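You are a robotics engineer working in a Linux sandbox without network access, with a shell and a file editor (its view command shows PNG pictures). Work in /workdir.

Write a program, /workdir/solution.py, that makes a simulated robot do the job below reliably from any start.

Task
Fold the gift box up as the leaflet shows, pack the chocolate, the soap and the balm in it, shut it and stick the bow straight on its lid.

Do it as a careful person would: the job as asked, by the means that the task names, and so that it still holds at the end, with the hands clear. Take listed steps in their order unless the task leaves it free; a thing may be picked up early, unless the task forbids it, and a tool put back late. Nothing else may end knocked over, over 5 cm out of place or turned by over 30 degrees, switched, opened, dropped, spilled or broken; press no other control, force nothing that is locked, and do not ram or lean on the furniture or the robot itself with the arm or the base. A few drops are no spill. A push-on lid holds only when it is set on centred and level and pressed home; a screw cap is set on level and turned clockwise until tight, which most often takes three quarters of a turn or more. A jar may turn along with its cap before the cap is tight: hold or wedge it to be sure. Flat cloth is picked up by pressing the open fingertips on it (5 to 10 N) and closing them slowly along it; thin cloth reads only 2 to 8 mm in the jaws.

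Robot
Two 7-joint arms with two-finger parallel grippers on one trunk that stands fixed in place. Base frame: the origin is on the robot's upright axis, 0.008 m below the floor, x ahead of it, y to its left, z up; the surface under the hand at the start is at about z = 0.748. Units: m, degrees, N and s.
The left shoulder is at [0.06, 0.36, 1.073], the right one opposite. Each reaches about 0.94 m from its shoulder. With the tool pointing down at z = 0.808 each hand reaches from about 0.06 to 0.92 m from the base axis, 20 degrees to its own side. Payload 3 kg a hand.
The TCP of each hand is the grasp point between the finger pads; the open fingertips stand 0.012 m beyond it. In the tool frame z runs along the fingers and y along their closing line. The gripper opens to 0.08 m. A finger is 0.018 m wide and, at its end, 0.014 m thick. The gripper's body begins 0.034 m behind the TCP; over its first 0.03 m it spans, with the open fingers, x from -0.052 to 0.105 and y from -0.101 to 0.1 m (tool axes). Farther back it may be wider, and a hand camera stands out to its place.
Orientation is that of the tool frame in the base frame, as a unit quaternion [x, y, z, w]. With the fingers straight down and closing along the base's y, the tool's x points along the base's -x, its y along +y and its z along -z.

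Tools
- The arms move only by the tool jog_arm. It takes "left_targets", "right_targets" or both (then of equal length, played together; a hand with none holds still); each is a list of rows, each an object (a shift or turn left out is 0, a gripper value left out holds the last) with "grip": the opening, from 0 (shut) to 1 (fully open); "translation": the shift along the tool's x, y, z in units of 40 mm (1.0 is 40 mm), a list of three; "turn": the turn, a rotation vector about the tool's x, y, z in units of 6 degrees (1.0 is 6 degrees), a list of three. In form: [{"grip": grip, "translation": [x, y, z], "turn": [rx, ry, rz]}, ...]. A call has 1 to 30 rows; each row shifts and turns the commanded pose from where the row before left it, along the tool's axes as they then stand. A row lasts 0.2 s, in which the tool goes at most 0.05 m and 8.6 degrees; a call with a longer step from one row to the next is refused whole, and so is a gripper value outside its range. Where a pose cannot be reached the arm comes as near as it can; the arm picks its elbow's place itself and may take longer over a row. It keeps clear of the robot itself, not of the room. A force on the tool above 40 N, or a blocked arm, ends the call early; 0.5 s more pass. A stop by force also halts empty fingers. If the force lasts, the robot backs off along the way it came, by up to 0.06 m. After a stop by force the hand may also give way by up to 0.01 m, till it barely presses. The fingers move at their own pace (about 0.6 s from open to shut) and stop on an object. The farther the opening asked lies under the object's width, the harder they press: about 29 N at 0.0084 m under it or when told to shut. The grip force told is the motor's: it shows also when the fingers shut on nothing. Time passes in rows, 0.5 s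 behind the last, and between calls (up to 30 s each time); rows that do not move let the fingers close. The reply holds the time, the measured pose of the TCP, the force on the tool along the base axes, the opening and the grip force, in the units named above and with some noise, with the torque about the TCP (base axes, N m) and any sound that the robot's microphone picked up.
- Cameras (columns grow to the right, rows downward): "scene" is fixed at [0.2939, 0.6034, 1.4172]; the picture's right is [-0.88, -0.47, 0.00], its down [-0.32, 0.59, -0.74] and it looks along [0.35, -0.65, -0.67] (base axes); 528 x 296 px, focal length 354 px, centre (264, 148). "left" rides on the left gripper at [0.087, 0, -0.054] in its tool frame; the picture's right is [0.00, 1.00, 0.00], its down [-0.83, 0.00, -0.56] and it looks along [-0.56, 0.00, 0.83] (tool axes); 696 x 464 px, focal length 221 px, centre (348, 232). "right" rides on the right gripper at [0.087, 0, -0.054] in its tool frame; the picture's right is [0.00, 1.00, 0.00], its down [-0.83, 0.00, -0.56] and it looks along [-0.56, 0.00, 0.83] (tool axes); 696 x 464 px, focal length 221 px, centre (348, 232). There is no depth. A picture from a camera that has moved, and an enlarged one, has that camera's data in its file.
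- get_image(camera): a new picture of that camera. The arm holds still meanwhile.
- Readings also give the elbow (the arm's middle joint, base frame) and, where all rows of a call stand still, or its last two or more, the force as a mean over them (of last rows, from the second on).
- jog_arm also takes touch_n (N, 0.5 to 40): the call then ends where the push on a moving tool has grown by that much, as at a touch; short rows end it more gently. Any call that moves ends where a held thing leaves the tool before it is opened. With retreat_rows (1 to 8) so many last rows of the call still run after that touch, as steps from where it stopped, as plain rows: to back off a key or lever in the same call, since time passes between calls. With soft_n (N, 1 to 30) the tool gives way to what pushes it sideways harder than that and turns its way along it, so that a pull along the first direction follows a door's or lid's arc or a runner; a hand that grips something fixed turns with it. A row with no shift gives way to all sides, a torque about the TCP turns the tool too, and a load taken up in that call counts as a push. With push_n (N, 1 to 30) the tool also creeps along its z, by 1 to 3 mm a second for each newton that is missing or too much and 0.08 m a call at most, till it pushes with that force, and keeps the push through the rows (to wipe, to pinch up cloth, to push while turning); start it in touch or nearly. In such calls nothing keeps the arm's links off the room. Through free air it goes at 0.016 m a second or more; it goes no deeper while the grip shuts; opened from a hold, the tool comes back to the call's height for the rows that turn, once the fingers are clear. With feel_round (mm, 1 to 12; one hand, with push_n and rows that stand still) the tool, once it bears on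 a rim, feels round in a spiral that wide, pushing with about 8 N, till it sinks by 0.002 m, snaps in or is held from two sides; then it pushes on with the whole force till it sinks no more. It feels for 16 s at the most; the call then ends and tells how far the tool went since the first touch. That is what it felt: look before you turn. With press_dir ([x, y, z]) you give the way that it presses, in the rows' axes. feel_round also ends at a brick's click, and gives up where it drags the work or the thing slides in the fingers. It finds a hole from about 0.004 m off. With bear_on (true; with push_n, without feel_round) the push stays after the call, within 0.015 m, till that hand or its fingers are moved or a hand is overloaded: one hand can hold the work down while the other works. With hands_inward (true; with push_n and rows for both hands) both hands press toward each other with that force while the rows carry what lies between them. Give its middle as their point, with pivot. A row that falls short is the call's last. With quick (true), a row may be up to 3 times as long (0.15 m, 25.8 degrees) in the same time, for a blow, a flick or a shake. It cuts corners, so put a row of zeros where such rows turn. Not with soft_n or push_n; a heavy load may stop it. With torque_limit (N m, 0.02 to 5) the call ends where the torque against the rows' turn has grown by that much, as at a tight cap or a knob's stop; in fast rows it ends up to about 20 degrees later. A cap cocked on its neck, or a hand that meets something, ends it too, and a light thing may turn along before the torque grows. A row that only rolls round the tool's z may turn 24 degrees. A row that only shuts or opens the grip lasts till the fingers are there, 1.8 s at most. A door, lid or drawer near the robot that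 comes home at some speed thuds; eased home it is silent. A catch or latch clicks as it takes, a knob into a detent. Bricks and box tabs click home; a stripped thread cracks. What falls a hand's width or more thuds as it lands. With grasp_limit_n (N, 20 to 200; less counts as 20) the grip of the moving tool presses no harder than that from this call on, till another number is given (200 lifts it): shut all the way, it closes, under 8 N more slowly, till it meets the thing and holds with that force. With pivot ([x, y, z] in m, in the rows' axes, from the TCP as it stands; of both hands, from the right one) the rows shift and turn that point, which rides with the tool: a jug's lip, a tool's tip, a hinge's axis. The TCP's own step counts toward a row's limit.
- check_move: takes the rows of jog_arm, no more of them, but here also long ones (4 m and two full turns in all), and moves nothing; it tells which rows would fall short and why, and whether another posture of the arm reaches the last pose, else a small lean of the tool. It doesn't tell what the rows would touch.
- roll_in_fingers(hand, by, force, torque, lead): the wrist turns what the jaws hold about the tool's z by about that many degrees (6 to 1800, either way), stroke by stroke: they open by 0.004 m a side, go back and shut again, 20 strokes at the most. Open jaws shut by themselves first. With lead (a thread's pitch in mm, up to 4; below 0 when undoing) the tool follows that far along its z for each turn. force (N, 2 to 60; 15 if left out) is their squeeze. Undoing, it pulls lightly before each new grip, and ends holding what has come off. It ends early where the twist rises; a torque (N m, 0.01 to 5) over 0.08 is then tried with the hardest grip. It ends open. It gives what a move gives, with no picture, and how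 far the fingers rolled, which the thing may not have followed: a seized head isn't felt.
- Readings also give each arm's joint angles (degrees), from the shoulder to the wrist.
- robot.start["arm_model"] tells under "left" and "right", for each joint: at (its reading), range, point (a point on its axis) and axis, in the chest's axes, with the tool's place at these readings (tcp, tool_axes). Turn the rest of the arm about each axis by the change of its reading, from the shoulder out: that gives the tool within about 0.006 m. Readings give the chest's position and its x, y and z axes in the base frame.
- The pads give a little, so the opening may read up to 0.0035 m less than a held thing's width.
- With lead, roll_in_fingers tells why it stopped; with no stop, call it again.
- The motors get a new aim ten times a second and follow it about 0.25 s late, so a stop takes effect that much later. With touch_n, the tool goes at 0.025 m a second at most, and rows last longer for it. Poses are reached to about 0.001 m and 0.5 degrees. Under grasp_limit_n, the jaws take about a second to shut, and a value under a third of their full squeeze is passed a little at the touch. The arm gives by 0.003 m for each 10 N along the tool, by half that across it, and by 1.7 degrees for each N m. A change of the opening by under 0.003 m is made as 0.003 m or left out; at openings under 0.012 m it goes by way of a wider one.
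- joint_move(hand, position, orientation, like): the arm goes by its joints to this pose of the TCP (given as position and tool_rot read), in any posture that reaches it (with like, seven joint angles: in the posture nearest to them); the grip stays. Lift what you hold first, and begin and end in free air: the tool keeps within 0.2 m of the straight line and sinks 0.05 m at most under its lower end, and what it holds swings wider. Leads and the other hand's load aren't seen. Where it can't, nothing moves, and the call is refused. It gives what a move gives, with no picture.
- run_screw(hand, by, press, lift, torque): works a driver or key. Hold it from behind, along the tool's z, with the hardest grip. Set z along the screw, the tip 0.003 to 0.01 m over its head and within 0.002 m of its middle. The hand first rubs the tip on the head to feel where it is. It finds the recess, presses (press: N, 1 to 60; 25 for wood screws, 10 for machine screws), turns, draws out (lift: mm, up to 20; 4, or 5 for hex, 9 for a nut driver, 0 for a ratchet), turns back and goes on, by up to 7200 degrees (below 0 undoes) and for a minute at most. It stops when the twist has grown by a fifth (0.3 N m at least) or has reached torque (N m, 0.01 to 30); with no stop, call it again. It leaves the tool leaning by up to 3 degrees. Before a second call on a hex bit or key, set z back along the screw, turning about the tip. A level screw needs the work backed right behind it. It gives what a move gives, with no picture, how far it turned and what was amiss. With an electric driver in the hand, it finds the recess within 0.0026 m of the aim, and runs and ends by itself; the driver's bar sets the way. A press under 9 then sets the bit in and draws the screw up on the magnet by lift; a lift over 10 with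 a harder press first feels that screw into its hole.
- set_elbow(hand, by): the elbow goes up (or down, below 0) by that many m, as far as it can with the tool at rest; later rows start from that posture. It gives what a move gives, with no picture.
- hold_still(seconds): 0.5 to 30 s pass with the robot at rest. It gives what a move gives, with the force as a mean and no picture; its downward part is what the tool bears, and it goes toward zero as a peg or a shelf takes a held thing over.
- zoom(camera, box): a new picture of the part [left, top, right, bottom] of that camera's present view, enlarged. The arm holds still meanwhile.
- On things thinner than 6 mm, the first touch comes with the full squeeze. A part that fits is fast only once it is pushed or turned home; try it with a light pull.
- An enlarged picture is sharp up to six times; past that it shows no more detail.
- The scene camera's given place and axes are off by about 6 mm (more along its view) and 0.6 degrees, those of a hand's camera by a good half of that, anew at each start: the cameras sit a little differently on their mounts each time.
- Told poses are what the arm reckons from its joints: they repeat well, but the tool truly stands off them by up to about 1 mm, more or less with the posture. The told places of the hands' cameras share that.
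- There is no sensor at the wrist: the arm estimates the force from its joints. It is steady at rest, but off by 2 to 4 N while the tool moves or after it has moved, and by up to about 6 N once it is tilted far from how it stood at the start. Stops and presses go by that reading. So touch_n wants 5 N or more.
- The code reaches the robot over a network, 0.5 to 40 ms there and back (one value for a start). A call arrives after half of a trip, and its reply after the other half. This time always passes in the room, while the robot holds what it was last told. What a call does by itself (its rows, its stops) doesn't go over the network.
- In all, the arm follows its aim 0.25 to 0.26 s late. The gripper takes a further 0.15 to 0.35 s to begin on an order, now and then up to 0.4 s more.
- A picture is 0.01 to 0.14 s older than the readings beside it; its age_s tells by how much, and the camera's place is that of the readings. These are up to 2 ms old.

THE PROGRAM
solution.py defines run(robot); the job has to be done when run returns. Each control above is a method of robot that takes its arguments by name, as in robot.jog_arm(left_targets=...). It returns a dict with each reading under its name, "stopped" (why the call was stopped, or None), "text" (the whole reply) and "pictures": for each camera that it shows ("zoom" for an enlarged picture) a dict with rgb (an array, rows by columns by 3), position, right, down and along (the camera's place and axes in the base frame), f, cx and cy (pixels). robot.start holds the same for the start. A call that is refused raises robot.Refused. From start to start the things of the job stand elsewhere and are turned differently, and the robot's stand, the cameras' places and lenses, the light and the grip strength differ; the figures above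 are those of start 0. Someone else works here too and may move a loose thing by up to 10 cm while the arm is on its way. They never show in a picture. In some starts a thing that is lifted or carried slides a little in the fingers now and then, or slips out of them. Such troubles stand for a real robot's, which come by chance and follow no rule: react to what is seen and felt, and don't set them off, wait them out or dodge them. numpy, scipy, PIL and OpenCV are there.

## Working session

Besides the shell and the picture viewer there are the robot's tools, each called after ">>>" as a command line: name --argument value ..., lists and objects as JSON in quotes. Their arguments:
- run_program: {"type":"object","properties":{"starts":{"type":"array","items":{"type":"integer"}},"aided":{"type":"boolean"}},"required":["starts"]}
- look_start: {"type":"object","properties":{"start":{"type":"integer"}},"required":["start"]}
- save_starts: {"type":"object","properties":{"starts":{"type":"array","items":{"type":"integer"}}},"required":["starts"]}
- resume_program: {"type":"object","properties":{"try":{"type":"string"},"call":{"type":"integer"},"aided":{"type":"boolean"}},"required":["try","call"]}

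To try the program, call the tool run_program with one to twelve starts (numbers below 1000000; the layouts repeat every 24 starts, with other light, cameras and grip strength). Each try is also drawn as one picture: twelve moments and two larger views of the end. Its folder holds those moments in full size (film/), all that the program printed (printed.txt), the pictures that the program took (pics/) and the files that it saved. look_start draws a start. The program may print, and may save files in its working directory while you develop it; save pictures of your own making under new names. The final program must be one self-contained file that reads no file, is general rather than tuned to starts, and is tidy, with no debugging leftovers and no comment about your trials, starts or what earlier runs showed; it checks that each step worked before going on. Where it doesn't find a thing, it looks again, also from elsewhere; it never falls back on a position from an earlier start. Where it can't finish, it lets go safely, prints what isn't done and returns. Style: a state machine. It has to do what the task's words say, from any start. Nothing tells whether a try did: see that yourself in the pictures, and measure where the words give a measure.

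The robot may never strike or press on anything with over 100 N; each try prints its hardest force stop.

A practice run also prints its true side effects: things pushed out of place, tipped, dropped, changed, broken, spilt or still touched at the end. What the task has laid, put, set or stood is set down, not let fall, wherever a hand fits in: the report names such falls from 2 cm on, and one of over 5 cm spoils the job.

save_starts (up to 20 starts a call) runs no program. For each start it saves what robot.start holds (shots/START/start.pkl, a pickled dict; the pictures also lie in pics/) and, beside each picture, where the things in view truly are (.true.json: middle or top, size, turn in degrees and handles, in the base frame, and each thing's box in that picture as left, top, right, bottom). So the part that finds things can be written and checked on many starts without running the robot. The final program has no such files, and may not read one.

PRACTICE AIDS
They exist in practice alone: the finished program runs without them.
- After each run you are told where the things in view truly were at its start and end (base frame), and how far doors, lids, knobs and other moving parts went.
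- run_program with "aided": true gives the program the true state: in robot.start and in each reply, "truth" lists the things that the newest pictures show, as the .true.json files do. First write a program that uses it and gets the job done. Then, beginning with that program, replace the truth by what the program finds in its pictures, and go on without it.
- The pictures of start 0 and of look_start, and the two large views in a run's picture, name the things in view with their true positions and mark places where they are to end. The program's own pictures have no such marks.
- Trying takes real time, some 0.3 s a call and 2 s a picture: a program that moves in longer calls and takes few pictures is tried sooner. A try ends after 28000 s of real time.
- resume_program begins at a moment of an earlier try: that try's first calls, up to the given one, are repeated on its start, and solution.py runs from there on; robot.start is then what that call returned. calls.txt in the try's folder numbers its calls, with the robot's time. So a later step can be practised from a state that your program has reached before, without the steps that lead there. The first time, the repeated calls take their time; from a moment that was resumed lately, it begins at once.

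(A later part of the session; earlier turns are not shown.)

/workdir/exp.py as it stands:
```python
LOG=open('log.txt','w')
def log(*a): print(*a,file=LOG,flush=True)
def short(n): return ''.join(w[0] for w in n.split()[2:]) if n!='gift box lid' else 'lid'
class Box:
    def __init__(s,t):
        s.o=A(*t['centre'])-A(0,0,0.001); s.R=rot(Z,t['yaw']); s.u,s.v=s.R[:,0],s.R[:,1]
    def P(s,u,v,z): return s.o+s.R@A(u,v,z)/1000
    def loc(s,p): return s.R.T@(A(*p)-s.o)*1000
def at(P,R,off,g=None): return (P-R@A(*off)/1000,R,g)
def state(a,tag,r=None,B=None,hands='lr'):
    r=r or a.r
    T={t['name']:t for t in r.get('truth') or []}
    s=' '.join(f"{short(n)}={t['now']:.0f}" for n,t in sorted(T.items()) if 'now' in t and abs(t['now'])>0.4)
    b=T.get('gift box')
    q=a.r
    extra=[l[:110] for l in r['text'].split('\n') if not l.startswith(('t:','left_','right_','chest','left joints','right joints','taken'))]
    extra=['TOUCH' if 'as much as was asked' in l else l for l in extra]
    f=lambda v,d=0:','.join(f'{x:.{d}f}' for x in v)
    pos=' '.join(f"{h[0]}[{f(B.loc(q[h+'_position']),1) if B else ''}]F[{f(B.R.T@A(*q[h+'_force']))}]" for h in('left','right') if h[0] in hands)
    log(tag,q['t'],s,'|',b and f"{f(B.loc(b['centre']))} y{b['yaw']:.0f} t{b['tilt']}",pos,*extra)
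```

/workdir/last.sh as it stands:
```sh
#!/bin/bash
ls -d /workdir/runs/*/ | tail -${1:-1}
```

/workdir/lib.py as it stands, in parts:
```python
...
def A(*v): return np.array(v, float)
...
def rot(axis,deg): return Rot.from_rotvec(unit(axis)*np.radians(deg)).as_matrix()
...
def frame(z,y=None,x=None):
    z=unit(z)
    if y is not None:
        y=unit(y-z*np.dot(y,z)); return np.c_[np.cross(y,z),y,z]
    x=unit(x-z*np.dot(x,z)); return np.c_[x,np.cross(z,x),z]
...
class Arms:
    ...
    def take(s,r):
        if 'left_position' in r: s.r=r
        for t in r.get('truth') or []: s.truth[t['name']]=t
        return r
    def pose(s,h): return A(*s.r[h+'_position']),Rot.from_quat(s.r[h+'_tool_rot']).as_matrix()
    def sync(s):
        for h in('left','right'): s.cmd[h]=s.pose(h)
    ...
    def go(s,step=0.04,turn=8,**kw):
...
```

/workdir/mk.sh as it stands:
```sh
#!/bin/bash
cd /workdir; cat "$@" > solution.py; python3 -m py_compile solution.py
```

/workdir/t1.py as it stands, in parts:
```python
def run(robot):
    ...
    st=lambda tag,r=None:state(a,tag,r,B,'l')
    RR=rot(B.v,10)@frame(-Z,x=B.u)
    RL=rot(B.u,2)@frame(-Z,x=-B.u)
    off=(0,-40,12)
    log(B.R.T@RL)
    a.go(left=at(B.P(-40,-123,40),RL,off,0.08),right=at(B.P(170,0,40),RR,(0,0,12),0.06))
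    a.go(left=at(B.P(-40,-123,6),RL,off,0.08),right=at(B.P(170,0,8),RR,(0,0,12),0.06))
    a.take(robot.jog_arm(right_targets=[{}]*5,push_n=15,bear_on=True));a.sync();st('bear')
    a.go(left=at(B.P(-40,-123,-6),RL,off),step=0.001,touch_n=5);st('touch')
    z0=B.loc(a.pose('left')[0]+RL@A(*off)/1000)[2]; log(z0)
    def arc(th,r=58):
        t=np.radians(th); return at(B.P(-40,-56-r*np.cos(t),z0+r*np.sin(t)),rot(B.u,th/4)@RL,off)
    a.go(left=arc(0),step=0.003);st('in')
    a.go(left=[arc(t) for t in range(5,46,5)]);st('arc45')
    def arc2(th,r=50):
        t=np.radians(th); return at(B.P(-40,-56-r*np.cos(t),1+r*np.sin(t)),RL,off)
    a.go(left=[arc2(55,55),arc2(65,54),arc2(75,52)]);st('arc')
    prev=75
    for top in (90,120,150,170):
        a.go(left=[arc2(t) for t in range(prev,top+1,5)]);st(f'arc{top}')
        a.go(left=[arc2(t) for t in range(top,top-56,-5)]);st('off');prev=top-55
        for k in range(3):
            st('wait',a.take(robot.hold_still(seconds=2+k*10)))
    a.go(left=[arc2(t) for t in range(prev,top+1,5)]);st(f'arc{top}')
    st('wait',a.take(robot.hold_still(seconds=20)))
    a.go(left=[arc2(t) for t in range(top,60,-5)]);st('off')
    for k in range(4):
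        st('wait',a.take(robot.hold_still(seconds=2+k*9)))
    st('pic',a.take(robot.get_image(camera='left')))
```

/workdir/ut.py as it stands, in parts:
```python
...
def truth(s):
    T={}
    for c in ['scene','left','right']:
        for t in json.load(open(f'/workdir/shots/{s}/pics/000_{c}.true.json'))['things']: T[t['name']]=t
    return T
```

```bash
cd /workdir && cat $(./last.sh)log.txt
```

```text
[[-1.00000000e+00 -6.86158223e-18  1.09557612e-19]
 [ 1.50043528e-17  9.99390827e-01  3.48994967e-02]
 [-1.09557612e-19  3.48994967e-02 -9.99390827e-01]]
bear 5.5  | -1,1,1 y-84 t0 l[-40.2,-84.1,19.9]F[-0,-2,1]
touch 8.1  | -1,1,1 y-84 t0 l[-40.0,-83.7,12.5]F[-2,-2,0] TOUCH
-0.8886697923292664
in 9.4  | -1,1,1 y-84 t0 l[-39.6,-79.3,12.3]F[-1,-15,3]
arc45 11.7  | -1,1,1 y-84 t0 l[-39.3,-60.5,60.8]F[-1,-2,1]
arc 13.0  | -1,1,1 y-84 t0 l[-40.0,-30.0,64.3]F[2,-2,-0]
arc90 14.3  | -1,1,1 y-84 t0 l[-39.9,-16.9,63.8]F[-0,-2,1]
off 17.2  | -1,1,1 y-84 t0 l[-39.8,-57.0,42.9]F[0,0,0]
wait 19.7  | -1,1,1 y-84 t0 l[-39.7,-57.0,43.1]F[-0,0,0]
wait 32.2  | -1,1,1 y-84 t0 l[-39.7,-57.0,43.0]F[0,0,0]
wait 54.7  | -1,1,1 y-84 t0 l[-39.7,-57.0,43.0]F[-0,0,0]
arc120 58.8  | -1,1,1 y-84 t0 l[-40.4,8.4,57.5]F[-0,-2,0]
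off 61.7  | -1,1,1 y-84 t0 l[-40.0,-37.7,59.7]F[-0,-2,1]
wait 64.2  | -1,1,1 y-84 t0 l[-39.8,-37.5,59.8]F[-0,-2,1]
wait 76.7  | -1,1,1 y-84 t0 l[-39.8,-37.5,59.7]F[-0,-2,1]
wait 99.2  | -1,1,1 y-84 t0 l[-39.8,-37.5,59.7]F[-0,-2,1]
arc150 103.3  | -1,1,1 y-84 t0 l[-40.0,26.3,39.1]F[0,-2,2]
off 106.3  | -1,1,1 y-84 t0 l[-39.7,-12.0,63.7]F[0,-0,0]
wait 108.8  | -1,1,1 y-84 t0 l[-39.9,-12.2,63.8]F[0,-0,0]
wait 121.3  | -1,1,1 y-84 t0 l[-39.9,-12.2,63.8]F[0,-0,0]
wait 143.8  | -1,1,1 y-84 t0 l[-39.9,-12.2,63.8]F[0,-0,1]
arc170 147.6  | -1,1,1 y-84 t0 l[-40.2,32.8,23.3]F[-0,-2,2]
off 150.5  | -1,1,1 y-84 t0 l[-39.8,4.2,59.7]F[0,-1,1]
wait 153.0  | -1,1,1 y-84 t0 l[-39.8,4.3,59.7]F[0,-1,1]
wait 165.5  | -1,1,1 y-84 t0 l[-39.8,4.3,59.7]F[0,-1,1]
wait 188.0  | -1,1,1 y-84 t0 l[-39.8,4.3,59.7]F[0,-1,1]
arc170 190.9  | -1,1,1 y-84 t0 l[-40.3,33.1,22.9]F[1,-1,1]
wait 211.4  | -1,1,1 y-84 t0 l[-40.2,32.8,22.6]F[1,-1,1]
off 216.3  | -1,1,1 y-84 t0 l[-39.8,-36.9,59.2]F[1,-1,2]
wait 218.8  | -1,1,1 y-84 t0 l[-39.9,-37.3,59.2]F[1,-1,2]
wait 230.3  | -1,1,1 y-84 t0 l[-39.9,-37.3,59.2]F[1,-1,2]
wait 250.8  | -1,1,1 y-84 t0 l[-39.9,-37.3,59.2]F[0,-1,2]
wait 280.3  | -1,1,1 y-84 t0 l[-39.9,-37.3,59.2]F[0,-1,2]
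pic 280.3  | -1,1,1 y-84 t0 l[-39.9,-37.3,59.2]F[0,-1,2]
```

```bash
cd /workdir && python3 - <<'EOF'
s=open('t1.py').read()
s=s.replace("""    a.go(left=at(B.P(-40,-123,-6),RL,off),step=0.001,touch_n=5);st('touch')
    z0=B.loc(a.pose('left')[0]+RL@A(*off)/1000)[2]; log(z0)
""","""    z0=0.4
    a.go(left=at(B.P(-40,-119,z0),RL,off),step=0.002);st('down')
""").replace("for k in range(3):","for k in range(2):").replace("for k in range(4):","for k in range(3):").replace("2+k*10","1+k*6").replace("seconds=20","seconds=10")
open('t1.py','w').write(s)
EOF
./mk.sh lib.py exp.py t1.py
```

```text
(no output)
```

>>> run_program --starts '[19]' --aided true

```text
start 19: the program ran to its end; ended at 125 s after 30 calls; force stops 0; side effects: gift box right inner is still touched; picture: runs/009_start19/film.png
truly, at the start (base frame, m): gift box middle [0.6, 0.074, 0.739], turned -84.0 degrees; chocolate middle [0.636, -0.328, 0.754], turned -71.0 degrees; gift box inside top [0.604, 0.075, 0.74], turned -84.0 degrees; soap middle [0.594, -0.251, 0.755], turned -71.0 degrees; balm middle [0.684, -0.221, 0.754], turned -71.0 degrees; bow middle [0.779, -0.266, 0.757], turned -71.0 degrees; gift box front wall middle [0.515, 0.065, 0.739], turned to 0.0 degrees (shut 90.0, open 0.0); gift box left front ear middle [0.505, 0.173, 0.739], turned to -0.0 degrees (shut 90.0, open 0.0); gift box left outer wall middle [0.588, 0.19, 0.739], turned to -0.0 degrees (shut 90.0, open 0.0); gift box left wall top middle [0.584, 0.222, 0.739], turned to 0.0 degrees (shut 90.0, open 0.0); gift box back wall middle [0.686, 0.083, 0.739], turned to -0.0 degrees (shut 90.0, open 0.0); gift box right front ear middle [0.528, -0.042, 0.739], turned to -0.0 degrees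 (shut 90.0, open 0.0); gift box left inner wall middle [0.581, 0.254, 0.739], turned to 0.0 degrees (shut 90.0, open 0.0); gift box left back ear middle [0.673, 0.191, 0.739], turned to 0.0 degrees (shut 90.0, open 0.0); gift box right outer wall middle [0.612, -0.041, 0.739], turned to -0.0 degrees (shut 90.0, open 0.0); gift box right wall top middle [0.616, -0.073, 0.739], turned to 0.0 degrees (shut 90.0, open 0.0)
truly, at the end (base frame, m): gift box middle [0.602, 0.075, 0.739], turned -84.0 degrees; chocolate middle [0.636, -0.328, 0.754], turned -71.0 degrees; gift box inside top [0.606, 0.076, 0.74], turned -84.0 degrees; soap middle [0.594, -0.251, 0.755], turned -71.0 degrees; balm middle [0.684, -0.221, 0.754], turned -71.0 degrees; bow middle [0.779, -0.266, 0.757], turned -71.0 degrees; gift box right inner wall middle [0.62, -0.104, 0.739], turned to 0.2 degrees (shut 90.0, open 0.0); gift box right wall top middle [0.617, -0.072, 0.739], turned to -0.2 degrees (shut 90.0, open 0.0); gift box right outer wall middle [0.614, -0.04, 0.739], turned to -0.0 degrees (shut 90.0, open 0.0); gift box front wall middle [0.517, 0.067, 0.739], turned to 0.3 degrees (shut 90.0, open 0.0); gift box left front ear middle [0.507, 0.174, 0.739], turned to -0.0 degrees (shut 90.0, open 0.0); gift box left outer wall middle [0.59, 0.191, 0.739], turned to -0.0 degrees (shut 90.0, open 0.0); gift box right front ear middle [0.529, -0.041, 0.739], turned to -0.0 degrees (shut 90.0, open 0.0); gift box right back ear middle [0.697, -0.024, 0.739], turned to -0.0 degrees (shut 90.0, open 0.0); gift box back wall middle [0.688, 0.084, 0.739], turned to -0.0 degrees (shut 90.0, open 0.0); gift box left back ear middle [0.675, 0.191, 0.739], turned to -0.0 degrees (shut 90.0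, open 0.0)
truly, parts that move: gift box front wall turns from 90 (shut) to 0 (open) degrees: 0 at the start, 0 to 0.3 on the way, 0.3 at the end; gift box left front ear turns from 90 (shut) to 0 (open) degrees: -0 at the start, -0 to -0 on the way, -0 at the end; gift box left outer wall turns from 90 (shut) to 0 (open) degrees: -0 at the start, -0 to -0 on the way, -0 at the end; gift box left wall top turns from 90 (shut) to 0 (open) degrees: 0 at the start, 0 to 0 on the way, -0 at the end; gift box back wall turns from 90 (shut) to 0 (open) degrees: -0 at the start, -0 to -0 on the way, -0 at the end; gift box right front ear turns from 90 (shut) to 0 (open) degrees: -0 at the start, -0 to -0 on the way, -0 at the end; gift box left inner wall turns from 90 (shut) to 0 (open) degrees: 0 at the start, 0 to 0 on the way, -0 at the end; gift box left back ear turns from 90 (shut) to 0 (open) degrees: 0 at the start, 0 to 0 on the way, -0 at the end
```

```bash
cd /workdir && tail -n +4 $(./last.sh)log.txt
```

```text
bear 5.6  | -1,1,1 y-84 t0 l[-39.8,-84.1,19.5]F[-0,-3,1]
down 6.9  | -1,1,1 y-84 t0 l[-39.6,-78.9,13.6]F[1,-2,1]
in 7.8  | -1,2,1 y-84 t0 l[-40.2,-74.5,14.0]F[-0,-3,1]
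arc45 10.3  | -1,2,1 y-84 t0 l[-39.7,-61.0,62.4]F[0,-2,-0]
arc 11.6  | -1,2,1 y-84 t0 l[-39.9,-29.5,64.1]F[-1,-2,1]
arc90 12.9  | -1,2,1 y-84 t0 l[-40.0,-16.7,64.3]F[-0,-4,1]
off 15.8  | -1,2,1 y-84 t0 l[-39.6,-57.1,43.7]F[1,-2,1]
wait 17.3  | -1,2,1 y-84 t0 l[-39.9,-57.0,43.8]F[1,-2,1]
wait 24.8  | -1,2,1 y-84 t0 l[-39.9,-56.9,43.8]F[1,-2,1]
arc120 28.9  | -1,2,1 y-84 t0 l[-39.7,8.5,58.1]F[0,-3,1]
off 31.9  | -1,2,1 y-84 t0 l[-39.7,-37.1,59.5]F[1,-1,3]
wait 33.5  | -1,2,1 y-84 t0 l[-39.8,-37.2,59.7]F[1,-1,3]
wait 41.0  | -1,2,1 y-84 t0 l[-39.8,-37.2,59.6]F[1,-1,3]
arc150 45.1  | -1,2,1 y-84 t0 l[-39.5,26.8,39.9]F[-2,-2,0]
off 48.0  | -1,2,1 y-84 t0 l[-39.4,-11.9,64.2]F[0,-3,-0]
wait 49.5  | -1,2,1 y-84 t0 l[-39.5,-11.8,64.1]F[0,-3,-0]
wait 57.0  | -1,2,1 y-84 t0 l[-39.5,-11.8,64.1]F[0,-3,-0]
arc170 60.7  | -1,2,1 y-84 t0 l[-39.2,32.8,23.5]F[1,-2,1]
off 63.6  | -1,2,1 y-84 t0 l[-39.7,4.9,59.9]F[0,-1,1]
wait 65.1  | -1,2,1 y-84 t0 l[-39.7,4.7,60.2]F[0,-1,1]
wait 72.6  | -1,2,1 y-84 t0 l[-39.7,4.7,60.2]F[0,-1,1]
arc170 75.5  | -1,2,1 y-84 t0 l[-39.0,33.4,23.1]F[-0,-3,1]
wait 86.0  | -1,2,1 y-84 t0 l[-39.1,33.2,23.1]F[-0,-3,2]
off 90.9  | -1,2,1 y-84 t0 l[-39.7,-37.5,59.6]F[1,-1,2]
wait 93.4  | -1,2,1 y-84 t0 l[-39.9,-37.2,59.6]F[1,-1,2]
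wait 104.9  | -1,2,1 y-84 t0 l[-39.9,-37.2,59.6]F[1,-1,2]
wait 125.4  | -1,2,1 y-84 t0 l[-39.9,-37.2,59.6]F[1,-1,2]
pic 125.4  | -1,2,1 y-84 t0 l[-39.9,-37.2,59.6]F[1,-1,2]
```

```bash
cd /workdir
cat > t1.py <<'EOF'
def run(robot):
    a=Arms(robot); B=Box(a.truth['gift box'])
    st=lambda tag,r=None:state(a,tag,r,B,'l')
    RR=rot(B.v,10)@frame(-Z,x=B.u)
    RL=rot(B.u,2)@frame(-Z,x=-B.u)
    off=(0,-40,12)
    a.go(left=[at(B.P(-40,-119,40),RL,off,0.08),at(B.P(-40,-119,6),RL,off,0.08)],right=[at(B.P(170,0,40),RR,(0,0,12),0.06),at(B.P(170,0,8),RR,(0,0,12),0.06)])
    a.take(robot.jog_arm(right_targets=[{}]*3,push_n=15,bear_on=True));a.sync();st('bear')
    z0=0.4
    a.go(left=at(B.P(-40,-117,z0),RL,off),step=0.003);st('down')
    a.take(robot.jog_arm(left_targets=[{}]*3,push_n=7,press_dir=[0,1,0]));st('in')
    r0=-56-B.loc(a.pose('left')[0]+RL@A(*off)/1000)[1]; log(r0)
    def arc(th,r=58):
        t=np.radians(th); return at(B.P(-40,-56-r*np.cos(t),z0+r*np.sin(t)),rot(B.u,-th/4*0)@RL,off)
    a.cmd['left']=arc(0)[:2]
    a.go(left=[arc(t) for t in range(5,41,5)],push_n=7,press_dir=[0,1,0]);st('arc45')
    a.sync()
    if a.truth['gift box front wall']['now']<10: return
    def arc2(th,r=50):
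        t=np.radians(th); return at(B.P(-40,-56-r*np.cos(t),1+r*np.sin(t)),RL,off)
    a.go(left=[arc2(50,57),arc2(60,55),arc2(75,52)]);st('arc')
    if a.truth['gift box front wall']['now']<60: return
    prev=75
    for top in (90,120,150,170):
        a.go(left=[arc2(t) for t in list(range(prev,top,15))+[top]]);st(f'arc{top}')
        a.go(left=[arc2(t) for t in range(top-15,top-61,-15)]);st('off');prev=top-55
        st('wait',a.take(robot.hold_still(seconds=2)))
    for k in range(3):
        st('wait',a.take(robot.hold_still(seconds=3+k*3)))
    a.go(left=[arc2(t) for t in list(range(prev,top,15))+[top]]);st(f'arc{top}')
    st('wait',a.take(robot.hold_still(seconds=5)))
    a.go(left=[arc2(t) for t in range(top,60,-15)]);st('off')
    for k in range(2):
        st('wait',a.take(robot.hold_still(seconds=2+k*4)))
    st('pic',a.take(robot.get_image(camera='left')))
EOF
./mk.sh lib.py exp.py t1.py
```

```text
(no output)
```

>>> run_program --starts '[19]' --aided true

```text
start 19: the program ran to its end; ended at 9 s after 5 calls; force stops 0; side effects: gift box right inner is still touched; picture: runs/010_start19/film.png
truly, at the start (base frame, m): gift box middle [0.6, 0.074, 0.739], turned -84.0 degrees; chocolate middle [0.636, -0.328, 0.754], turned -71.0 degrees; gift box inside top [0.604, 0.075, 0.74], turned -84.0 degrees; soap middle [0.594, -0.251, 0.755], turned -71.0 degrees; balm middle [0.684, -0.221, 0.754], turned -71.0 degrees; bow middle [0.779, -0.266, 0.757], turned -71.0 degrees; gift box front wall middle [0.515, 0.065, 0.739], turned to 0.0 degrees (shut 90.0, open 0.0); gift box left front ear middle [0.505, 0.173, 0.739], turned to -0.0 degrees (shut 90.0, open 0.0); gift box left outer wall middle [0.588, 0.19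, 0.739], turned to -0.0 degrees (shut 90.0, open 0.0); gift box left wall top middle [0.584, 0.222, 0.739], turned to 0.0 degrees (shut 90.0, open 0.0); gift box back wall middle [0.686, 0.083, 0.739], turned to -0.0 degrees (shut 90.0, open 0.0); gift box right front ear middle [0.528, -0.042, 0.739], turned to -0.0 degrees (shut 90.0, open 0.0); gift box left inner wall middle [0.581, 0.254, 0.739], turned to 0.0 degrees (shut 90.0, open 0.0); gift box left back ear middle [0.673, 0.191, 0.739], turned to 0.0 degrees (shut 90.0, open 0.0); gift box right outer wall middle [0.612, -0.041, 0.739], turned to -0.0 degrees (shut 90.0, open 0.0); gift box right wall top middle [0.616, -0.073, 0.739], turned to 0.0 degrees (shut 90.0, open 0.0)
truly, at the end (base frame, m): gift box middle [0.603, 0.075, 0.739], turned -85.0 degrees; chocolate middle [0.636, -0.328, 0.754], turned -71.0 degrees; gift box inside top [0.607, 0.076, 0.74], turned -85.0 degrees; soap middle [0.594, -0.251, 0.755], turned -71.0 degrees; balm middle [0.684, -0.221, 0.754], turned -71.0 degrees; bow middle [0.779, -0.266, 0.757], turned -71.0 degrees; gift box right inner wall middle [0.62, -0.104, 0.739], turned to 0.3 degrees (shut 90.0, open 0.0); gift box right wall top middle [0.617, -0.073, 0.739], turned to -0.2 degrees (shut 90.0, open 0.0); gift box right outer wall middle [0.614, -0.04, 0.739], turned to 0.0 degrees (shut 90.0, open 0.0); gift box front wall middle [0.518, 0.067, 0.739], turned to 1.1 degrees (shut 90.0, open 0.0); gift box left front ear middle [0.509, 0.175, 0.739], turned to -0.1 degrees (shut 90.0, open 0.0); gift box right front ear middle [0.529, -0.04, 0.739], turned to 0.0 degrees (shut 90.0, open 0.0); gift box right back ear middle [0.698, -0.025, 0.739], turned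 to 0.1 degrees (shut 90.0, open 0.0); gift box left outer wall middle [0.593, 0.191, 0.739], turned to -0.0 degrees (shut 90.0, open 0.0); gift box left wall top middle [0.59, 0.223, 0.739], turned to 0.1 degrees (shut 90.0, open 0.0); gift box left inner wall middle [0.587, 0.254, 0.739], turned to 0.1 degrees (shut 90.0, open 0.0)
truly, parts that move: gift box front wall turns from 90 (shut) to 0 (open) degrees: 0 at the start, 0 to 1.1 on the way, 1.1 at the end; gift box left front ear turns from 90 (shut) to 0 (open) degrees: -0 at the start, -0.1 to -0 on the way, -0.1 at the end; gift box left outer wall turns from 90 (shut) to 0 (open) degrees: -0 at the start, -0 to -0 on the way, -0 at the end; gift box left wall top turns from 90 (shut) to 0 (open) degrees: 0 at the start, 0 to 0.1 on the way, 0.1 at the end; gift box back wall turns from 90 (shut) to 0 (open) degrees: -0 at the start, -0 to -0 on the way, -0 at the end; gift box right front ear turns from 90 (shut) to 0 (open) degrees: -0 at the start, -0 to -0 on the way, 0 at the end; gift box left inner wall turns from 90 (shut) to 0 (open) degrees: 0 at the start, 0 to 0.1 on the way, 0.1 at the end; gift box left back ear turns from 90 (shut) to 0 (open) degrees: 0 at the start, 0 to 0 on the way, 0 at the end
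```

```bash
cd /workdir && cat $(./last.sh)log.txt
```

```text
bear 4.4  | 0,0,1 y-84 t0 l[-39.8,-79.9,20.1]F[-1,-2,3]
down 5.5  | 0,0,1 y-84 t0 l[-40.4,-77.2,13.6]F[-0,-2,3]
in 6.6  | -1,2,1 y-84 t0 l[-40.5,-74.7,13.5]F[0,-4,1]
58.22963285054455
arc45 8.7 fw=1 | -1,3,1 y-85 t0 l[-40.3,-60.2,51.1]F[1,-1,-0]
```

```bash
cd /workdir && cat > t1.py <<'EOF'
def run(robot):
    a=Arms(robot); B=Box(a.truth['gift box'])
    st=lambda tag,r=None:state(a,tag,r,B,'l')
    RR=rot(B.v,10)@frame(-Z,x=B.u)
    RL=rot(B.u,30)@frame(-Z,x=-B.u)
    off=(0,-40,12)
    a.go(left=[at(B.P(-40,-160,40),RL,off,0.08),at(B.P(-40,-160,-12),RL,off,0.08)],right=[at(B.P(170,0,40),RR,(0,0,12),0.06),at(B.P(170,0,7),RR,(0,0,12),0.06)])
    a.take(robot.jog_arm(right_targets=[{}]*3,push_n=7));a.sync();st('bear')
    p,R=a.cmd['right']
    a.go(right=(p-0.035*B.v,RR),step=0.01,push_n=7,bear_on=True);st('slid')
    B=Box(a.truth['gift box'])
    def arc2(th,r=50):
        t=np.radians(th); return at(B.P(-40,-56-r*np.cos(t),1+r*np.sin(t)),rot(B.u,-max(0,th-90)*0)@RL,off)
    a.go(left=[arc2(-12),arc2(0),arc2(15),arc2(30)]);st('arc')
    if a.truth['gift box front wall']['now']<10: return
    prev=30
    for top in (60,90,120,150,165):
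        a.go(left=[arc2(t) for t in list(range(prev,top,15))+[top]]);st(f'arc{top}')
        a.go(left=[arc2(t) for t in range(top-15,top-61,-15)]);st('off');prev=top-45
        st('wait',a.take(robot.hold_still(seconds=1)))
    for k in range(3):
        st('wait',a.take(robot.hold_still(seconds=3+k*3)))
    a.go(left=[arc2(t) for t in list(range(prev,top,15))+[top]]);st(f'arc{top}')
    st('wait',a.take(robot.hold_still(seconds=5)))
    a.go(left=[arc2(t) for t in range(top,60,-15)]);st('off')
    for k in range(2):
        st('wait',a.take(robot.hold_still(seconds=2+k*4)))
    st('pic',a.take(robot.get_image(camera='left')))
EOF
./mk.sh lib.py exp.py t1.py
```

```text
(no output)
```

>>> run_program --starts '[19]' --aided true

```text
start 19: the program ran to its end; ended at 8 s after 4 calls; force stops 0; side effects: gift box front is still touched; gift box right inner is still touched; picture: runs/011_start19/film.png
truly, at the start (base frame, m): gift box middle [0.6, 0.074, 0.739], turned -84.0 degrees; chocolate middle [0.636, -0.328, 0.754], turned -71.0 degrees; gift box inside top [0.604, 0.075, 0.74], turned -84.0 degrees; soap middle [0.594, -0.251, 0.755], turned -71.0 degrees; balm middle [0.684, -0.221, 0.754], turned -71.0 degrees; bow middle [0.779, -0.266, 0.757], turned -71.0 degrees; gift box front wall middle [0.515, 0.065, 0.739], turned to 0.0 degrees (shut 90.0, open 0.0); gift box left front ear middle [0.505, 0.173, 0.739], turned to -0.0 degrees (shut 90.0, open 0.0); gift box left outer wall middle [0.588, 0.19, 0.739], turned to -0.0 degrees (shut 90.0, open 0.0); gift box left wall top middle [0.584, 0.222, 0.739], turned to 0.0 degrees (shut 90.0, open 0.0); gift box back wall middle [0.686, 0.083, 0.739], turned to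 -0.0 degrees (shut 90.0, open 0.0); gift box right front ear middle [0.528, -0.042, 0.739], turned to -0.0 degrees (shut 90.0, open 0.0); gift box left inner wall middle [0.581, 0.254, 0.739], turned to 0.0 degrees (shut 90.0, open 0.0); gift box left back ear middle [0.673, 0.191, 0.739], turned to 0.0 degrees (shut 90.0, open 0.0); gift box right outer wall middle [0.612, -0.041, 0.739], turned to -0.0 degrees (shut 90.0, open 0.0); gift box right wall top middle [0.616, -0.073, 0.739], turned to 0.0 degrees (shut 90.0, open 0.0)
truly, at the end (base frame, m): gift box middle [0.597, 0.069, 0.766], turned -90.0 degrees; chocolate middle [0.636, -0.328, 0.754], turned -71.0 degrees; gift box inside top [0.601, 0.069, 0.766], turned -90.0 degrees; soap middle [0.594, -0.251, 0.755], turned -71.0 degrees; balm middle [0.684, -0.221, 0.754], turned -71.0 degrees; bow middle [0.779, -0.266, 0.757], turned -71.0 degrees; gift box right inner wall middle [0.598, -0.109, 0.739], turned to 4.8 degrees (shut 90.0, open 0.0); gift box right wall top middle [0.598, -0.077, 0.739], turned to 4.5 degrees (shut 90.0, open 0.0); gift box front wall middle [0.511, 0.068, 0.767], turned to 2.2 degrees (shut 90.0, open 0.0); gift box right outer wall middle [0.598, -0.045, 0.744], turned to 1.9 degrees (shut 90.0, open 0.0); gift box left front ear middle [0.512, 0.174, 0.788], turned to 0.0 degrees (shut 90.0, open 0.0); gift box right front ear middle [0.513, -0.038, 0.746], turned to 0.0 degrees (shut 90.0, open 0.0); gift box left outer wall middle [0.596, 0.182, 0.788], turned to -0.0 degrees (shut 90.0, open 0.0); gift box right back ear middle [0.682, -0.037, 0.744], turned to 0.1 degrees (shut 90.0, open 0.0); gift box left wall top middle [0.596, 0.214, 0.794], turned to 0.0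 degrees (shut 90.0, open 0.0); gift box left inner wall middle [0.596, 0.245, 0.801], turned to 0.0 degrees (shut 90.0, open 0.0)
truly, parts that move: gift box front wall turns from 90 (shut) to 0 (open) degrees: 0 at the start, 0 to 2.2 on the way, 2.2 at the end; gift box left front ear turns from 90 (shut) to 0 (open) degrees: -0 at the start, -0 to -0 on the way, 0 at the end; gift box left outer wall turns from 90 (shut) to 0 (open) degrees: -0 at the start, -0 to -0 on the way, -0 at the end; gift box left wall top turns from 90 (shut) to 0 (open) degrees: 0 at the start, 0 to 0 on the way, 0 at the end; gift box back wall turns from 90 (shut) to 0 (open) degrees: -0 at the start, -0 to -0 on the way, -0 at the end; gift box right front ear turns from 90 (shut) to 0 (open) degrees: -0 at the start, -0 to -0 on the way, 0 at the end; gift box left inner wall turns from 90 (shut) to 0 (open) degrees: 0 at the start, 0 to 0 on the way, 0 at the end; gift box left back ear turns from 90 (shut) to 0 (open) degrees: 0 at the start, 0 to 0 on the way, 0 at the end
```

```bash
cd /workdir && cat $(./last.sh)log.txt
```

```text
bear 4.8  | -1,1,1 y-84 t0 l[-40.0,-131.6,18.8]F[1,-2,1]
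slid 6.1  | 1,-13,1 y-86 t0 l[-39.9,-131.6,18.6]F[1,-1,1]
arc 7.6 fw=2 riw=5 row=2 rwt=4 | 4,10,28 y-90 t11 l[-41.1,-70.6,55.6]F[1,-3,0]
```

```bash
cd /workdir
cat > t1.py <<'EOF'
def run(robot):
    a=Arms(robot); B=Box(a.truth['gift box'])
    st=lambda tag,r=None:state(a,tag,r,B,'lr')
    RR=frame(-Z,x=B.v); RM=frame(-Z,x=B.u)
    RL=rot(B.u,35)@frame(-Z,x=-B.v)
    off=(-9,0,12); tip=(0,0,12)
    a.go(left=[at(B.P(-60,-180,200),RL,off,0.03),at(B.P(-20,-180,80),RL,off,0.03),at(B.P(0,-180,-12),RL,off,0.03)],right=[at(B.P(250,35,200),RM,tip,0.08),at(B.P(0,35,60),RR,tip,0.08),at(B.P(0,35,5),RR,tip,0.08)]);st('go')
    a.take(robot.jog_arm(right_targets=[{}]*3,push_n=7));a.sync();st('bear')
    p,R=a.cmd['right']
    a.go(right=(p-0.04*B.v,RR),step=0.01,push_n=7,bear_on=True);st('slid')
    B=Box(a.truth['gift box'])
    def arc2(th,r=42):
        t=np.radians(th); return at(B.P(0,-56-r*np.cos(t),1+r*np.sin(t)),RL,off)
    a.go(left=[arc2(-35,70),arc2(-20,55),arc2(0,52),arc2(15,50),arc2(30)]);st('arc')
    if a.truth['gift box front wall']['now']<10: return
    prev=30
    for top in (60,90,120,140,160):
        a.go(left=[arc2(t) for t in list(range(prev,top,15))+[top]]);st(f'arc{top}')
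        a.go(left=[arc2(t) for t in range(top-15,max(20,top-61),-15)]);st('off');prev=max(30,top-45)
    for k in range(3):
        st('wait',a.take(robot.hold_still(seconds=1+k*3)))
    a.go(left=[arc2(t) for t in list(range(prev,top,15))+[top]]);st(f'arc{top}')
    st('wait',a.take(robot.hold_still(seconds=5)))
    a.go(left=[arc2(t) for t in range(top,60,-15)]);st('off')
    for k in range(2):
        st('wait',a.take(robot.hold_still(seconds=2+k*4)))
    st('pic',a.take(robot.get_image(camera='left')))
EOF
./mk.sh lib.py exp.py t1.py
```

```text
(no output)
```

>>> run_program --starts '[19]' --aided true

```text
start 19: the program ran to its end; ended at 57 s after 23 calls; force stops 0; side effects: gift box is still touched; picture: runs/012_start19/film.png
truly, at the start (base frame, m): gift box middle [0.6, 0.074, 0.739], turned -84.0 degrees; chocolate middle [0.636, -0.328, 0.754], turned -71.0 degrees; gift box inside top [0.604, 0.075, 0.74], turned -84.0 degrees; soap middle [0.594, -0.251, 0.755], turned -71.0 degrees; balm middle [0.684, -0.221, 0.754], turned -71.0 degrees; bow middle [0.779, -0.266, 0.757], turned -71.0 degrees; gift box front wall middle [0.515, 0.065, 0.739], turned to 0.0 degrees (shut 90.0, open 0.0); gift box left front ear middle [0.505, 0.173, 0.739], turned to -0.0 degrees (shut 90.0, open 0.0); gift box left outer wall middle [0.588, 0.19, 0.739], turned to -0.0 degrees (shut 90.0, open 0.0); gift box left wall top middle [0.584, 0.222, 0.739], turned to 0.0 degrees (shut 90.0, open 0.0); gift box back wall middle [0.686, 0.083, 0.739], turned to -0.0 degrees (shut 90.0, open 0.0); gift box right front ear middle [0.528, -0.042, 0.739], turned to -0.0 degrees (shut 90.0, open 0.0); gift box left inner wall middle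 [0.581, 0.254, 0.739], turned to 0.0 degrees (shut 90.0, open 0.0); gift box left back ear middle [0.673, 0.191, 0.739], turned to 0.0 degrees (shut 90.0, open 0.0); gift box right outer wall middle [0.612, -0.041, 0.739], turned to -0.0 degrees (shut 90.0, open 0.0); gift box right wall top middle [0.616, -0.073, 0.739], turned to 0.0 degrees (shut 90.0, open 0.0)
truly, at the end (base frame, m): gift box middle [0.579, 0.073, 0.739], turned -84.0 degrees; chocolate middle [0.636, -0.328, 0.754], turned -71.0 degrees; gift box inside top [0.583, 0.073, 0.74], turned -84.0 degrees; soap middle [0.594, -0.251, 0.755], turned -71.0 degrees; balm middle [0.684, -0.221, 0.754], turned -71.0 degrees; bow middle [0.779, -0.266, 0.757], turned -71.0 degrees; gift box front wall middle [0.495, 0.065, 0.748], turned to 18.4 degrees (shut 90.0, open 0.0); gift box back wall middle [0.664, 0.082, 0.739], turned to 0.0 degrees (shut 90.0, open 0.0); gift box right outer wall middle [0.59, -0.042, 0.739], turned to 0.0 degrees (shut 90.0, open 0.0); gift box left outer wall middle [0.567, 0.188, 0.739], turned to 0.0 degrees (shut 90.0, open 0.0); gift box right back ear middle [0.673, -0.026, 0.739], turned to 0.1 degrees (shut 90.0, open 0.0); gift box right front ear middle [0.507, -0.043, 0.748], turned to 0.0 degrees (shut 90.0, open 0.0); gift box left back ear middle [0.652, 0.189, 0.739], turned to 0.0 degrees (shut 90.0, open 0.0); gift box left front ear middle [0.486, 0.172, 0.748], turned to 0.0 degrees (shut 90.0, open 0.0); gift box right wall top middle [0.593, -0.075, 0.739], turned to -0.0 degrees (shut 90.0, open 0.0); gift box left wall top middle [0.564, 0.221, 0.739], turned to -0.0 degrees (shut 90.0, open 0.0)
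truly, parts that move: gift box front wall turns from 90 (shut) to 0 (open) degrees: 0 at the start, 0 to 51.7 on the way, 18.4 at the end; gift box left front ear turns from 90 (shut) to 0 (open) degrees: -0 at the start, -0 to -0 on the way, 0 at the end; gift box left outer wall turns from 90 (shut) to 0 (open) degrees: -0 at the start, -0 to -0 on the way, 0 at the end; gift box left wall top turns from 90 (shut) to 0 (open) degrees: 0 at the start, 0 to 0 on the way, -0 at the end; gift box back wall turns from 90 (shut) to 0 (open) degrees: -0 at the start, -0 to -0 on the way, 0 at the end; gift box right front ear turns from 90 (shut) to 0 (open) degrees: -0 at the start, -0 to -0 on the way, 0 at the end; gift box left inner wall turns from 90 (shut) to 0 (open) degrees: 0 at the start, 0 to 0 on the way, 0 at the end; gift box left back ear turns from 90 (shut) to 0 (open) degrees: 0 at the start, 0 to 0 on the way, 0 at the end
```

```bash
cd /workdir && cat $(./last.sh)log.txt
```

```text
go 8.7  | 0,0,1 y-84 t0 l[-0.2,-193.8,-7.1]F[1,-1,1] r[0.4,34.1,15.8]F[-0,-0,1]
bear 9.8  | -1,0,1 y-84 t0 l[-0.1,-194.1,-7.1]F[2,-1,1] r[-0.1,34.9,14.5]F[2,-2,6]
slid 11.1  | -1,-22,1 y-84 t0 l[-0.1,-194.0,-7.2]F[2,-1,1] r[0.2,-4.2,14.5]F[0,4,7]
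arc 12.8 fw=39 | 0,1,1 y-84 t0 l[0.4,-107.3,27.7]F[2,-7,-0] r[1.5,17.4,14.4]F[1,3,7]
arc60 13.9 fw=52 | 0,1,1 y-84 t0 l[0.4,-97.8,37.1]F[1,-3,-2] r[1.5,17.4,14.4]F[1,3,7] left hand out of reach, approached as far as the arm can: row 3 (row 3: the arm would meet the other arm; shor
off 14.8 fw=30 | 0,1,1 y-84 t0 l[0.3,-113.2,22.2]F[1,-1,-0] r[1.5,17.4,14.4]F[0,3,7]
arc90 16.1 fw=52 | 0,1,1 y-84 t0 l[0.1,-97.8,37.2]F[2,-3,-2] r[1.5,17.4,14.4]F[1,3,7] left hand out of reach, approached as far as the arm can: row 4 (row 4: the arm would meet the other arm; shor
off 17.4 fw=24 | 0,1,1 y-84 t0 l[-0.3,-133.9,16.3]F[2,-0,1] r[1.5,17.3,14.4]F[1,3,7]
arc120 18.9 fw=51 | 0,1,1 y-84 t0 l[-0.2,-98.0,37.2]F[-0,-1,-0] r[1.6,17.2,14.4]F[1,2,8] left hand out of reach, approached as far as the arm can: row 5 (row 5: the arm would meet the other arm; shor
off 20.2 fw=24 | 0,1,1 y-84 t0 l[-0.7,-139.6,37.4]F[1,-0,-0] r[1.6,17.2,14.4]F[1,2,7]
arc140 21.7 fw=24 | 0,1,1 y-84 t0 l[0.3,-96.6,37.0]F[1,-2,-0] r[1.4,16.5,14.3]F[2,1,7] left hand out of reach, approached as far as the arm can: row 5 (row 5: the arm would meet the other arm; shor
off 23.0 fw=24 | 0,1,1 y-84 t0 l[-0.5,-135.8,51.0]F[1,-1,0] r[1.4,16.5,14.2]F[2,-0,6]
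arc160 24.7 fw=13 | 0,1,1 y-84 t0 l[-0.0,-89.3,24.0]F[0,-2,1] r[1.4,16.5,14.2]F[2,-0,7]
off 26.0 fw=18 | 0,1,1 y-84 t0 l[-0.3,-121.4,50.7]F[0,-1,1] r[1.4,16.5,14.2]F[2,0,6]
wait 27.5 fw=18 | 0,1,1 y-84 t0 l[-0.2,-121.5,50.8]F[1,-2,1] r[1.4,16.5,14.2]F[2,-0,7]
wait 32.0 fw=18 | 0,1,1 y-84 t0 l[-0.2,-121.5,50.8]F[1,-2,1] r[1.4,16.5,14.2]F[2,-0,7]
wait 39.5 fw=18 | 0,1,1 y-84 t0 l[-0.3,-121.5,50.8]F[1,-2,1] r[1.4,16.5,14.2]F[2,-0,7]
arc160 40.8 fw=12 | 0,1,1 y-84 t0 l[-0.2,-89.9,24.0]F[1,-1,2] r[1.4,16.5,14.2]F[2,-0,6]
wait 46.3 fw=12 | 0,1,1 y-84 t0 l[-0.3,-89.8,23.8]F[0,-2,1] r[1.4,16.5,14.2]F[2,-0,7]
off 48.2 fw=18 | 0,1,1 y-84 t0 l[-0.1,-143.2,49.6]F[-0,-2,-0] r[1.4,16.5,14.2]F[2,0,7]
wait 50.7 fw=18 | 0,1,1 y-84 t0 l[0.1,-142.9,49.6]F[-0,-2,-0] r[1.3,16.6,14.2]F[2,-0,7]
wait 57.2 fw=18 | 0,1,1 y-84 t0 l[-0.0,-142.9,49.6]F[-0,-2,-0] r[1.3,16.6,14.2]F[2,-0,7]
pic 57.2 fw=18 | 0,1,1 y-84 t0 l[-0.0,-142.9,49.6]F[-0,-2,-0] r[1.3,16.6,14.2]F[2,-0,7]
```

```bash
cd /workdir
cat runs/012_start19/calls.txt | head -9; cat > t1.py <<'EOF'
def run(robot):
    a=Arms(robot); B=Box(a.truth['gift box'])
    st=lambda tag,r=None:state(a,tag,r,B,'l')
    H=lambda th:rot(B.u,90-th)@frame(-Z,x=-B.u)
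    def arc(th,r,g=None):
        t=np.radians(th); return (B.P(0,-56-r*np.cos(t),1+r*np.sin(t)),H(th),g)
    p,R=a.cmd['right']; q,Q=a.cmd['left']
    a.go(left=[(q-0.03*B.v,Q),(B.P(0,-170,80),Q),(B.P(0,-130,70),H(65),0.08)],right=[(p+0.05*Z,R),(p+0.12*Z+0.1*B.u,R),(p+0.12*Z+0.3*B.u,R)]);st('go')
    a.go(left=[(B.P(0,-95,45),H(65)),(B.P(0,-85,33),H(65)),(B.P(0,-95,30),H(65),0.04),(B.P(0,-95,30),H(65),0.04)],step=0.02);st('near')
    a.go(left=[(B.P(0,-90,33),H(65),0.02)]);st('20')
    a.go(left=[(B.P(0,-85,37),H(65),0.0)]*4);st('shut'); log(a.r['left_width'],a.r['left_grasp_force'])
    piv=A(*a.truth['gift box front wall']['pivot']); p,R=a.pose('left'); r=(piv-p)@R[:,2]*1000; log(r,B.loc(piv))
    B.o[:2]=(piv+0.056*B.v)[:2]
    r-=0.5
    prev=65
    for top in (75,90,105,120):
        a.go(left=[arc(prev,r,0)]*2+[arc(t,r) for t in range(prev+5,top+1,5)]);st(f'arc{top}');log(B.R.T@a.r['left_torque'])
        a.go(left=[arc(top,r,g) for g in (0.015,0.03,0.045,0.06,0.08)]);st('open');log(B.R.T@a.r['left_torque'])
        prev=top
    for k in range(3):
        st('wait',a.take(robot.hold_still(seconds=1+k*3)))
    st('pic',a.take(robot.get_image(camera='left')))
EOF
./mk.sh lib.py exp.py t1.py
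```

```text
1 8.7 s jog_arm
2 9.8 s jog_arm
3 11.1 s jog_arm
4 12.8 s jog_arm
5 13.9 s jog_arm
6 14.8 s jog_arm
7 16.1 s jog_arm
8 17.4 s jog_arm
9 18.9 s jog_arm
```

>>> resume_program --try "012_start19" --call 9 --aided true

```text
start 19: the program ran to its end; ended at 60 s after 16 calls; force stops 0; side effects: none; picture: runs/013_start19/film.png
truly, at the start (base frame, m): gift box middle [0.6, 0.074, 0.739], turned -84.0 degrees; chocolate middle [0.636, -0.328, 0.754], turned -71.0 degrees; gift box inside top [0.604, 0.075, 0.74], turned -84.0 degrees; soap middle [0.594, -0.251, 0.755], turned -71.0 degrees; balm middle [0.684, -0.221, 0.754], turned -71.0 degrees; bow middle [0.779, -0.266, 0.757], turned -71.0 degrees; gift box front wall middle [0.515, 0.065, 0.739], turned to 0.0 degrees (shut 90.0, open 0.0); gift box left front ear middle [0.505, 0.173, 0.739], turned to -0.0 degrees (shut 90.0, open 0.0); gift box left outer wall middle [0.588, 0.19, 0.739], turned to -0.0 degrees (shut 90.0, open 0.0); gift box left wall top middle [0.584, 0.222, 0.739], turned to 0.0 degrees (shut 90.0, open 0.0); gift box back wall middle [0.686, 0.083, 0.739], turned to -0.0 degrees (shut 90.0, open 0.0); gift box right front ear middle [0.528, -0.042, 0.739], turned to -0.0 degrees (shut 90.0, open 0.0); gift box left inner wall middle [0.581, 0.254, 0.739], turned to 0.0 degrees (shut 90.0, open 0.0); gift box left back ear middle [0.673, 0.191, 0.739], turned to 0.0 degrees (shut 90.0, open 0.0); gift box right outer wall middle [0.612, -0.041, 0.739], turned to -0.0 degrees (shut 90.0, open 0.0); gift box right wall top middle [0.616, -0.073, 0.739], turned to 0.0 degrees (shut 90.0, open 0.0)
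truly, at the end (base frame, m): gift box middle [0.608, 0.077, 0.739], turned -84.0 degrees; chocolate middle [0.636, -0.328, 0.754], turned -71.0 degrees; gift box inside top [0.612, 0.077, 0.74], turned -84.0 degrees; soap middle [0.594, -0.251, 0.755], turned -71.0 degrees; balm middle [0.684, -0.221, 0.754], turned -71.0 degrees; bow middle [0.779, -0.266, 0.757], turned -71.0 degrees; gift box front wall middle [0.525, 0.068, 0.751], turned to 23.9 degrees (shut 90.0, open 0.0); gift box back wall middle [0.693, 0.085, 0.739], turned to -0.2 degrees (shut 90.0, open 0.0); gift box left front ear middle [0.515, 0.176, 0.75], turned to 0.0 degrees (shut 90.0, open 0.0); gift box right front ear middle [0.537, -0.039, 0.75], turned to 0.0 degrees (shut 90.0, open 0.0); gift box left outer wall middle [0.596, 0.192, 0.739], turned to 0.1 degrees (shut 90.0, open 0.0); gift box right outer wall middle [0.619, -0.039, 0.739], turned to 0.0 degrees (shut 90.0, open 0.0); gift board middle [0.689, -0.265, 0.742], turned -71.0 degrees; gift box right wall top middle [0.623, -0.071, 0.739], turned to -0.0 degrees (shut 90.0, open 0.0); gift box right back ear middle [0.703, -0.022, 0.739], turned to 0.1 degrees (shut 90.0, open 0.0); gift box right inner wall middle [0.626, -0.102, 0.739], turned to -0.0 degrees (shut 90.0, open 0.0)
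truly, parts that move: gift box front wall turns from 90 (shut) to 0 (open) degrees: 0 at the start, 0 to 51.7 on the way, 23.9 at the end; gift box left front ear turns from 90 (shut) to 0 (open) degrees: -0 at the start, -0 to -0 on the way, 0 at the end; gift box left outer wall turns from 90 (shut) to 0 (open) degrees: -0 at the start, -0 to 0.1 on the way, 0.1 at the end; gift box left wall top turns from 90 (shut) to 0 (open) degrees: 0 at the start, 0 to 0 on the way, -0 at the end; gift box back wall turns from 90 (shut) to 0 (open) degrees: -0 at the start, -0.2 to -0 on the way, -0.2 at the end; gift box right front ear turns from 90 (shut) to 0 (open) degrees: -0 at the start, -0 to -0 on the way, 0 at the end; gift box left inner wall turns from 90 (shut) to 0 (open) degrees: 0 at the start, 0 to 0 on the way, 0 at the end; gift box left back ear turns from 90 (shut) to 0 (open) degrees: 0 at the start, 0 to 0 on the way, 0 at the end
```

```bash
cd /workdir && cat $(./last.sh)log.txt
```

```text
go 23.0 fw=25 | -1,4,1 y-84 t0 l[0.1,-129.9,70.9]F[0,-3,-0]
near 24.7 fw=25 | -1,4,1 y-84 t0 l[-0.4,-94.3,30.2]F[-1,-2,1]
20 25.9 fw=25 | -1,11,1 y-84 t0 l[0.1,-90.0,33.1]F[0,-2,-0]
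shut 27.2 fw=24 | -1,29,1 y-84 t0 l[-0.2,-85.1,37.1]F[-1,-3,1]
0.0 20.0
57.232251064502165 [ -0.83322472 -27.0611481    1.        ]
arc75 28.5 fw=24 | -0,0,1 y-84 t0 l[0.8,-70.8,56.6]F[1,-4,1]
[0.31248293 0.00737705 0.03      ]
open 31.2 fw=24 | -0,0,1 y-84 t0 l[0.5,-70.4,56.2]F[1,-4,1]
[0.37842595 0.06077666 0.11      ]
arc90 33.5 fw=24 | -0,0,1 y-84 t0 l[0.2,-56.3,57.7]F[-1,-2,2]
[ 0.09580871 -0.14078598  0.04      ]
open 36.2 fw=24 | -0,0,1 y-84 t0 l[0.3,-55.6,57.9]F[-0,-2,1]
[ 0.06597305 -0.13765012  0.04      ]
arc105 38.5 fw=24 | -0,0,1 y-84 t0 l[-0.3,-41.8,56.7]F[1,-1,2]
[ 0.13084076  0.09685399 -0.03      ]
open 41.2 fw=24 | -0,0,1 y-84 t0 l[-0.5,-41.6,56.6]F[1,-1,2]
[ 0.14392183  0.12564437 -0.05      ]
arc120 43.5 fw=24 | -0,0,1 y-84 t0 l[0.2,-28.1,50.6]F[-2,-0,-0]
[-0.03085091 -0.19785909  0.09      ]
open 46.2 fw=24 | -0,0,1 y-84 t0 l[-0.3,-28.0,50.4]F[-1,-1,-1]
[-0.02353392 -0.12824256  0.07      ]
wait 47.7 fw=24 | -0,0,1 y-84 t0 l[-0.3,-28.0,50.4]F[-1,-1,-1]
wait 52.2 fw=24 | -0,0,1 y-84 t0 l[-0.3,-28.0,50.4]F[-1,-1,-1]
wait 59.7 fw=24 | -0,0,1 y-84 t0 l[-0.3,-28.0,50.4]F[-1,-1,-1]
pic 59.7 fw=24 | -0,0,1 y-84 t0 l[-0.3,-28.0,50.4]F[-1,-1,-1]
```

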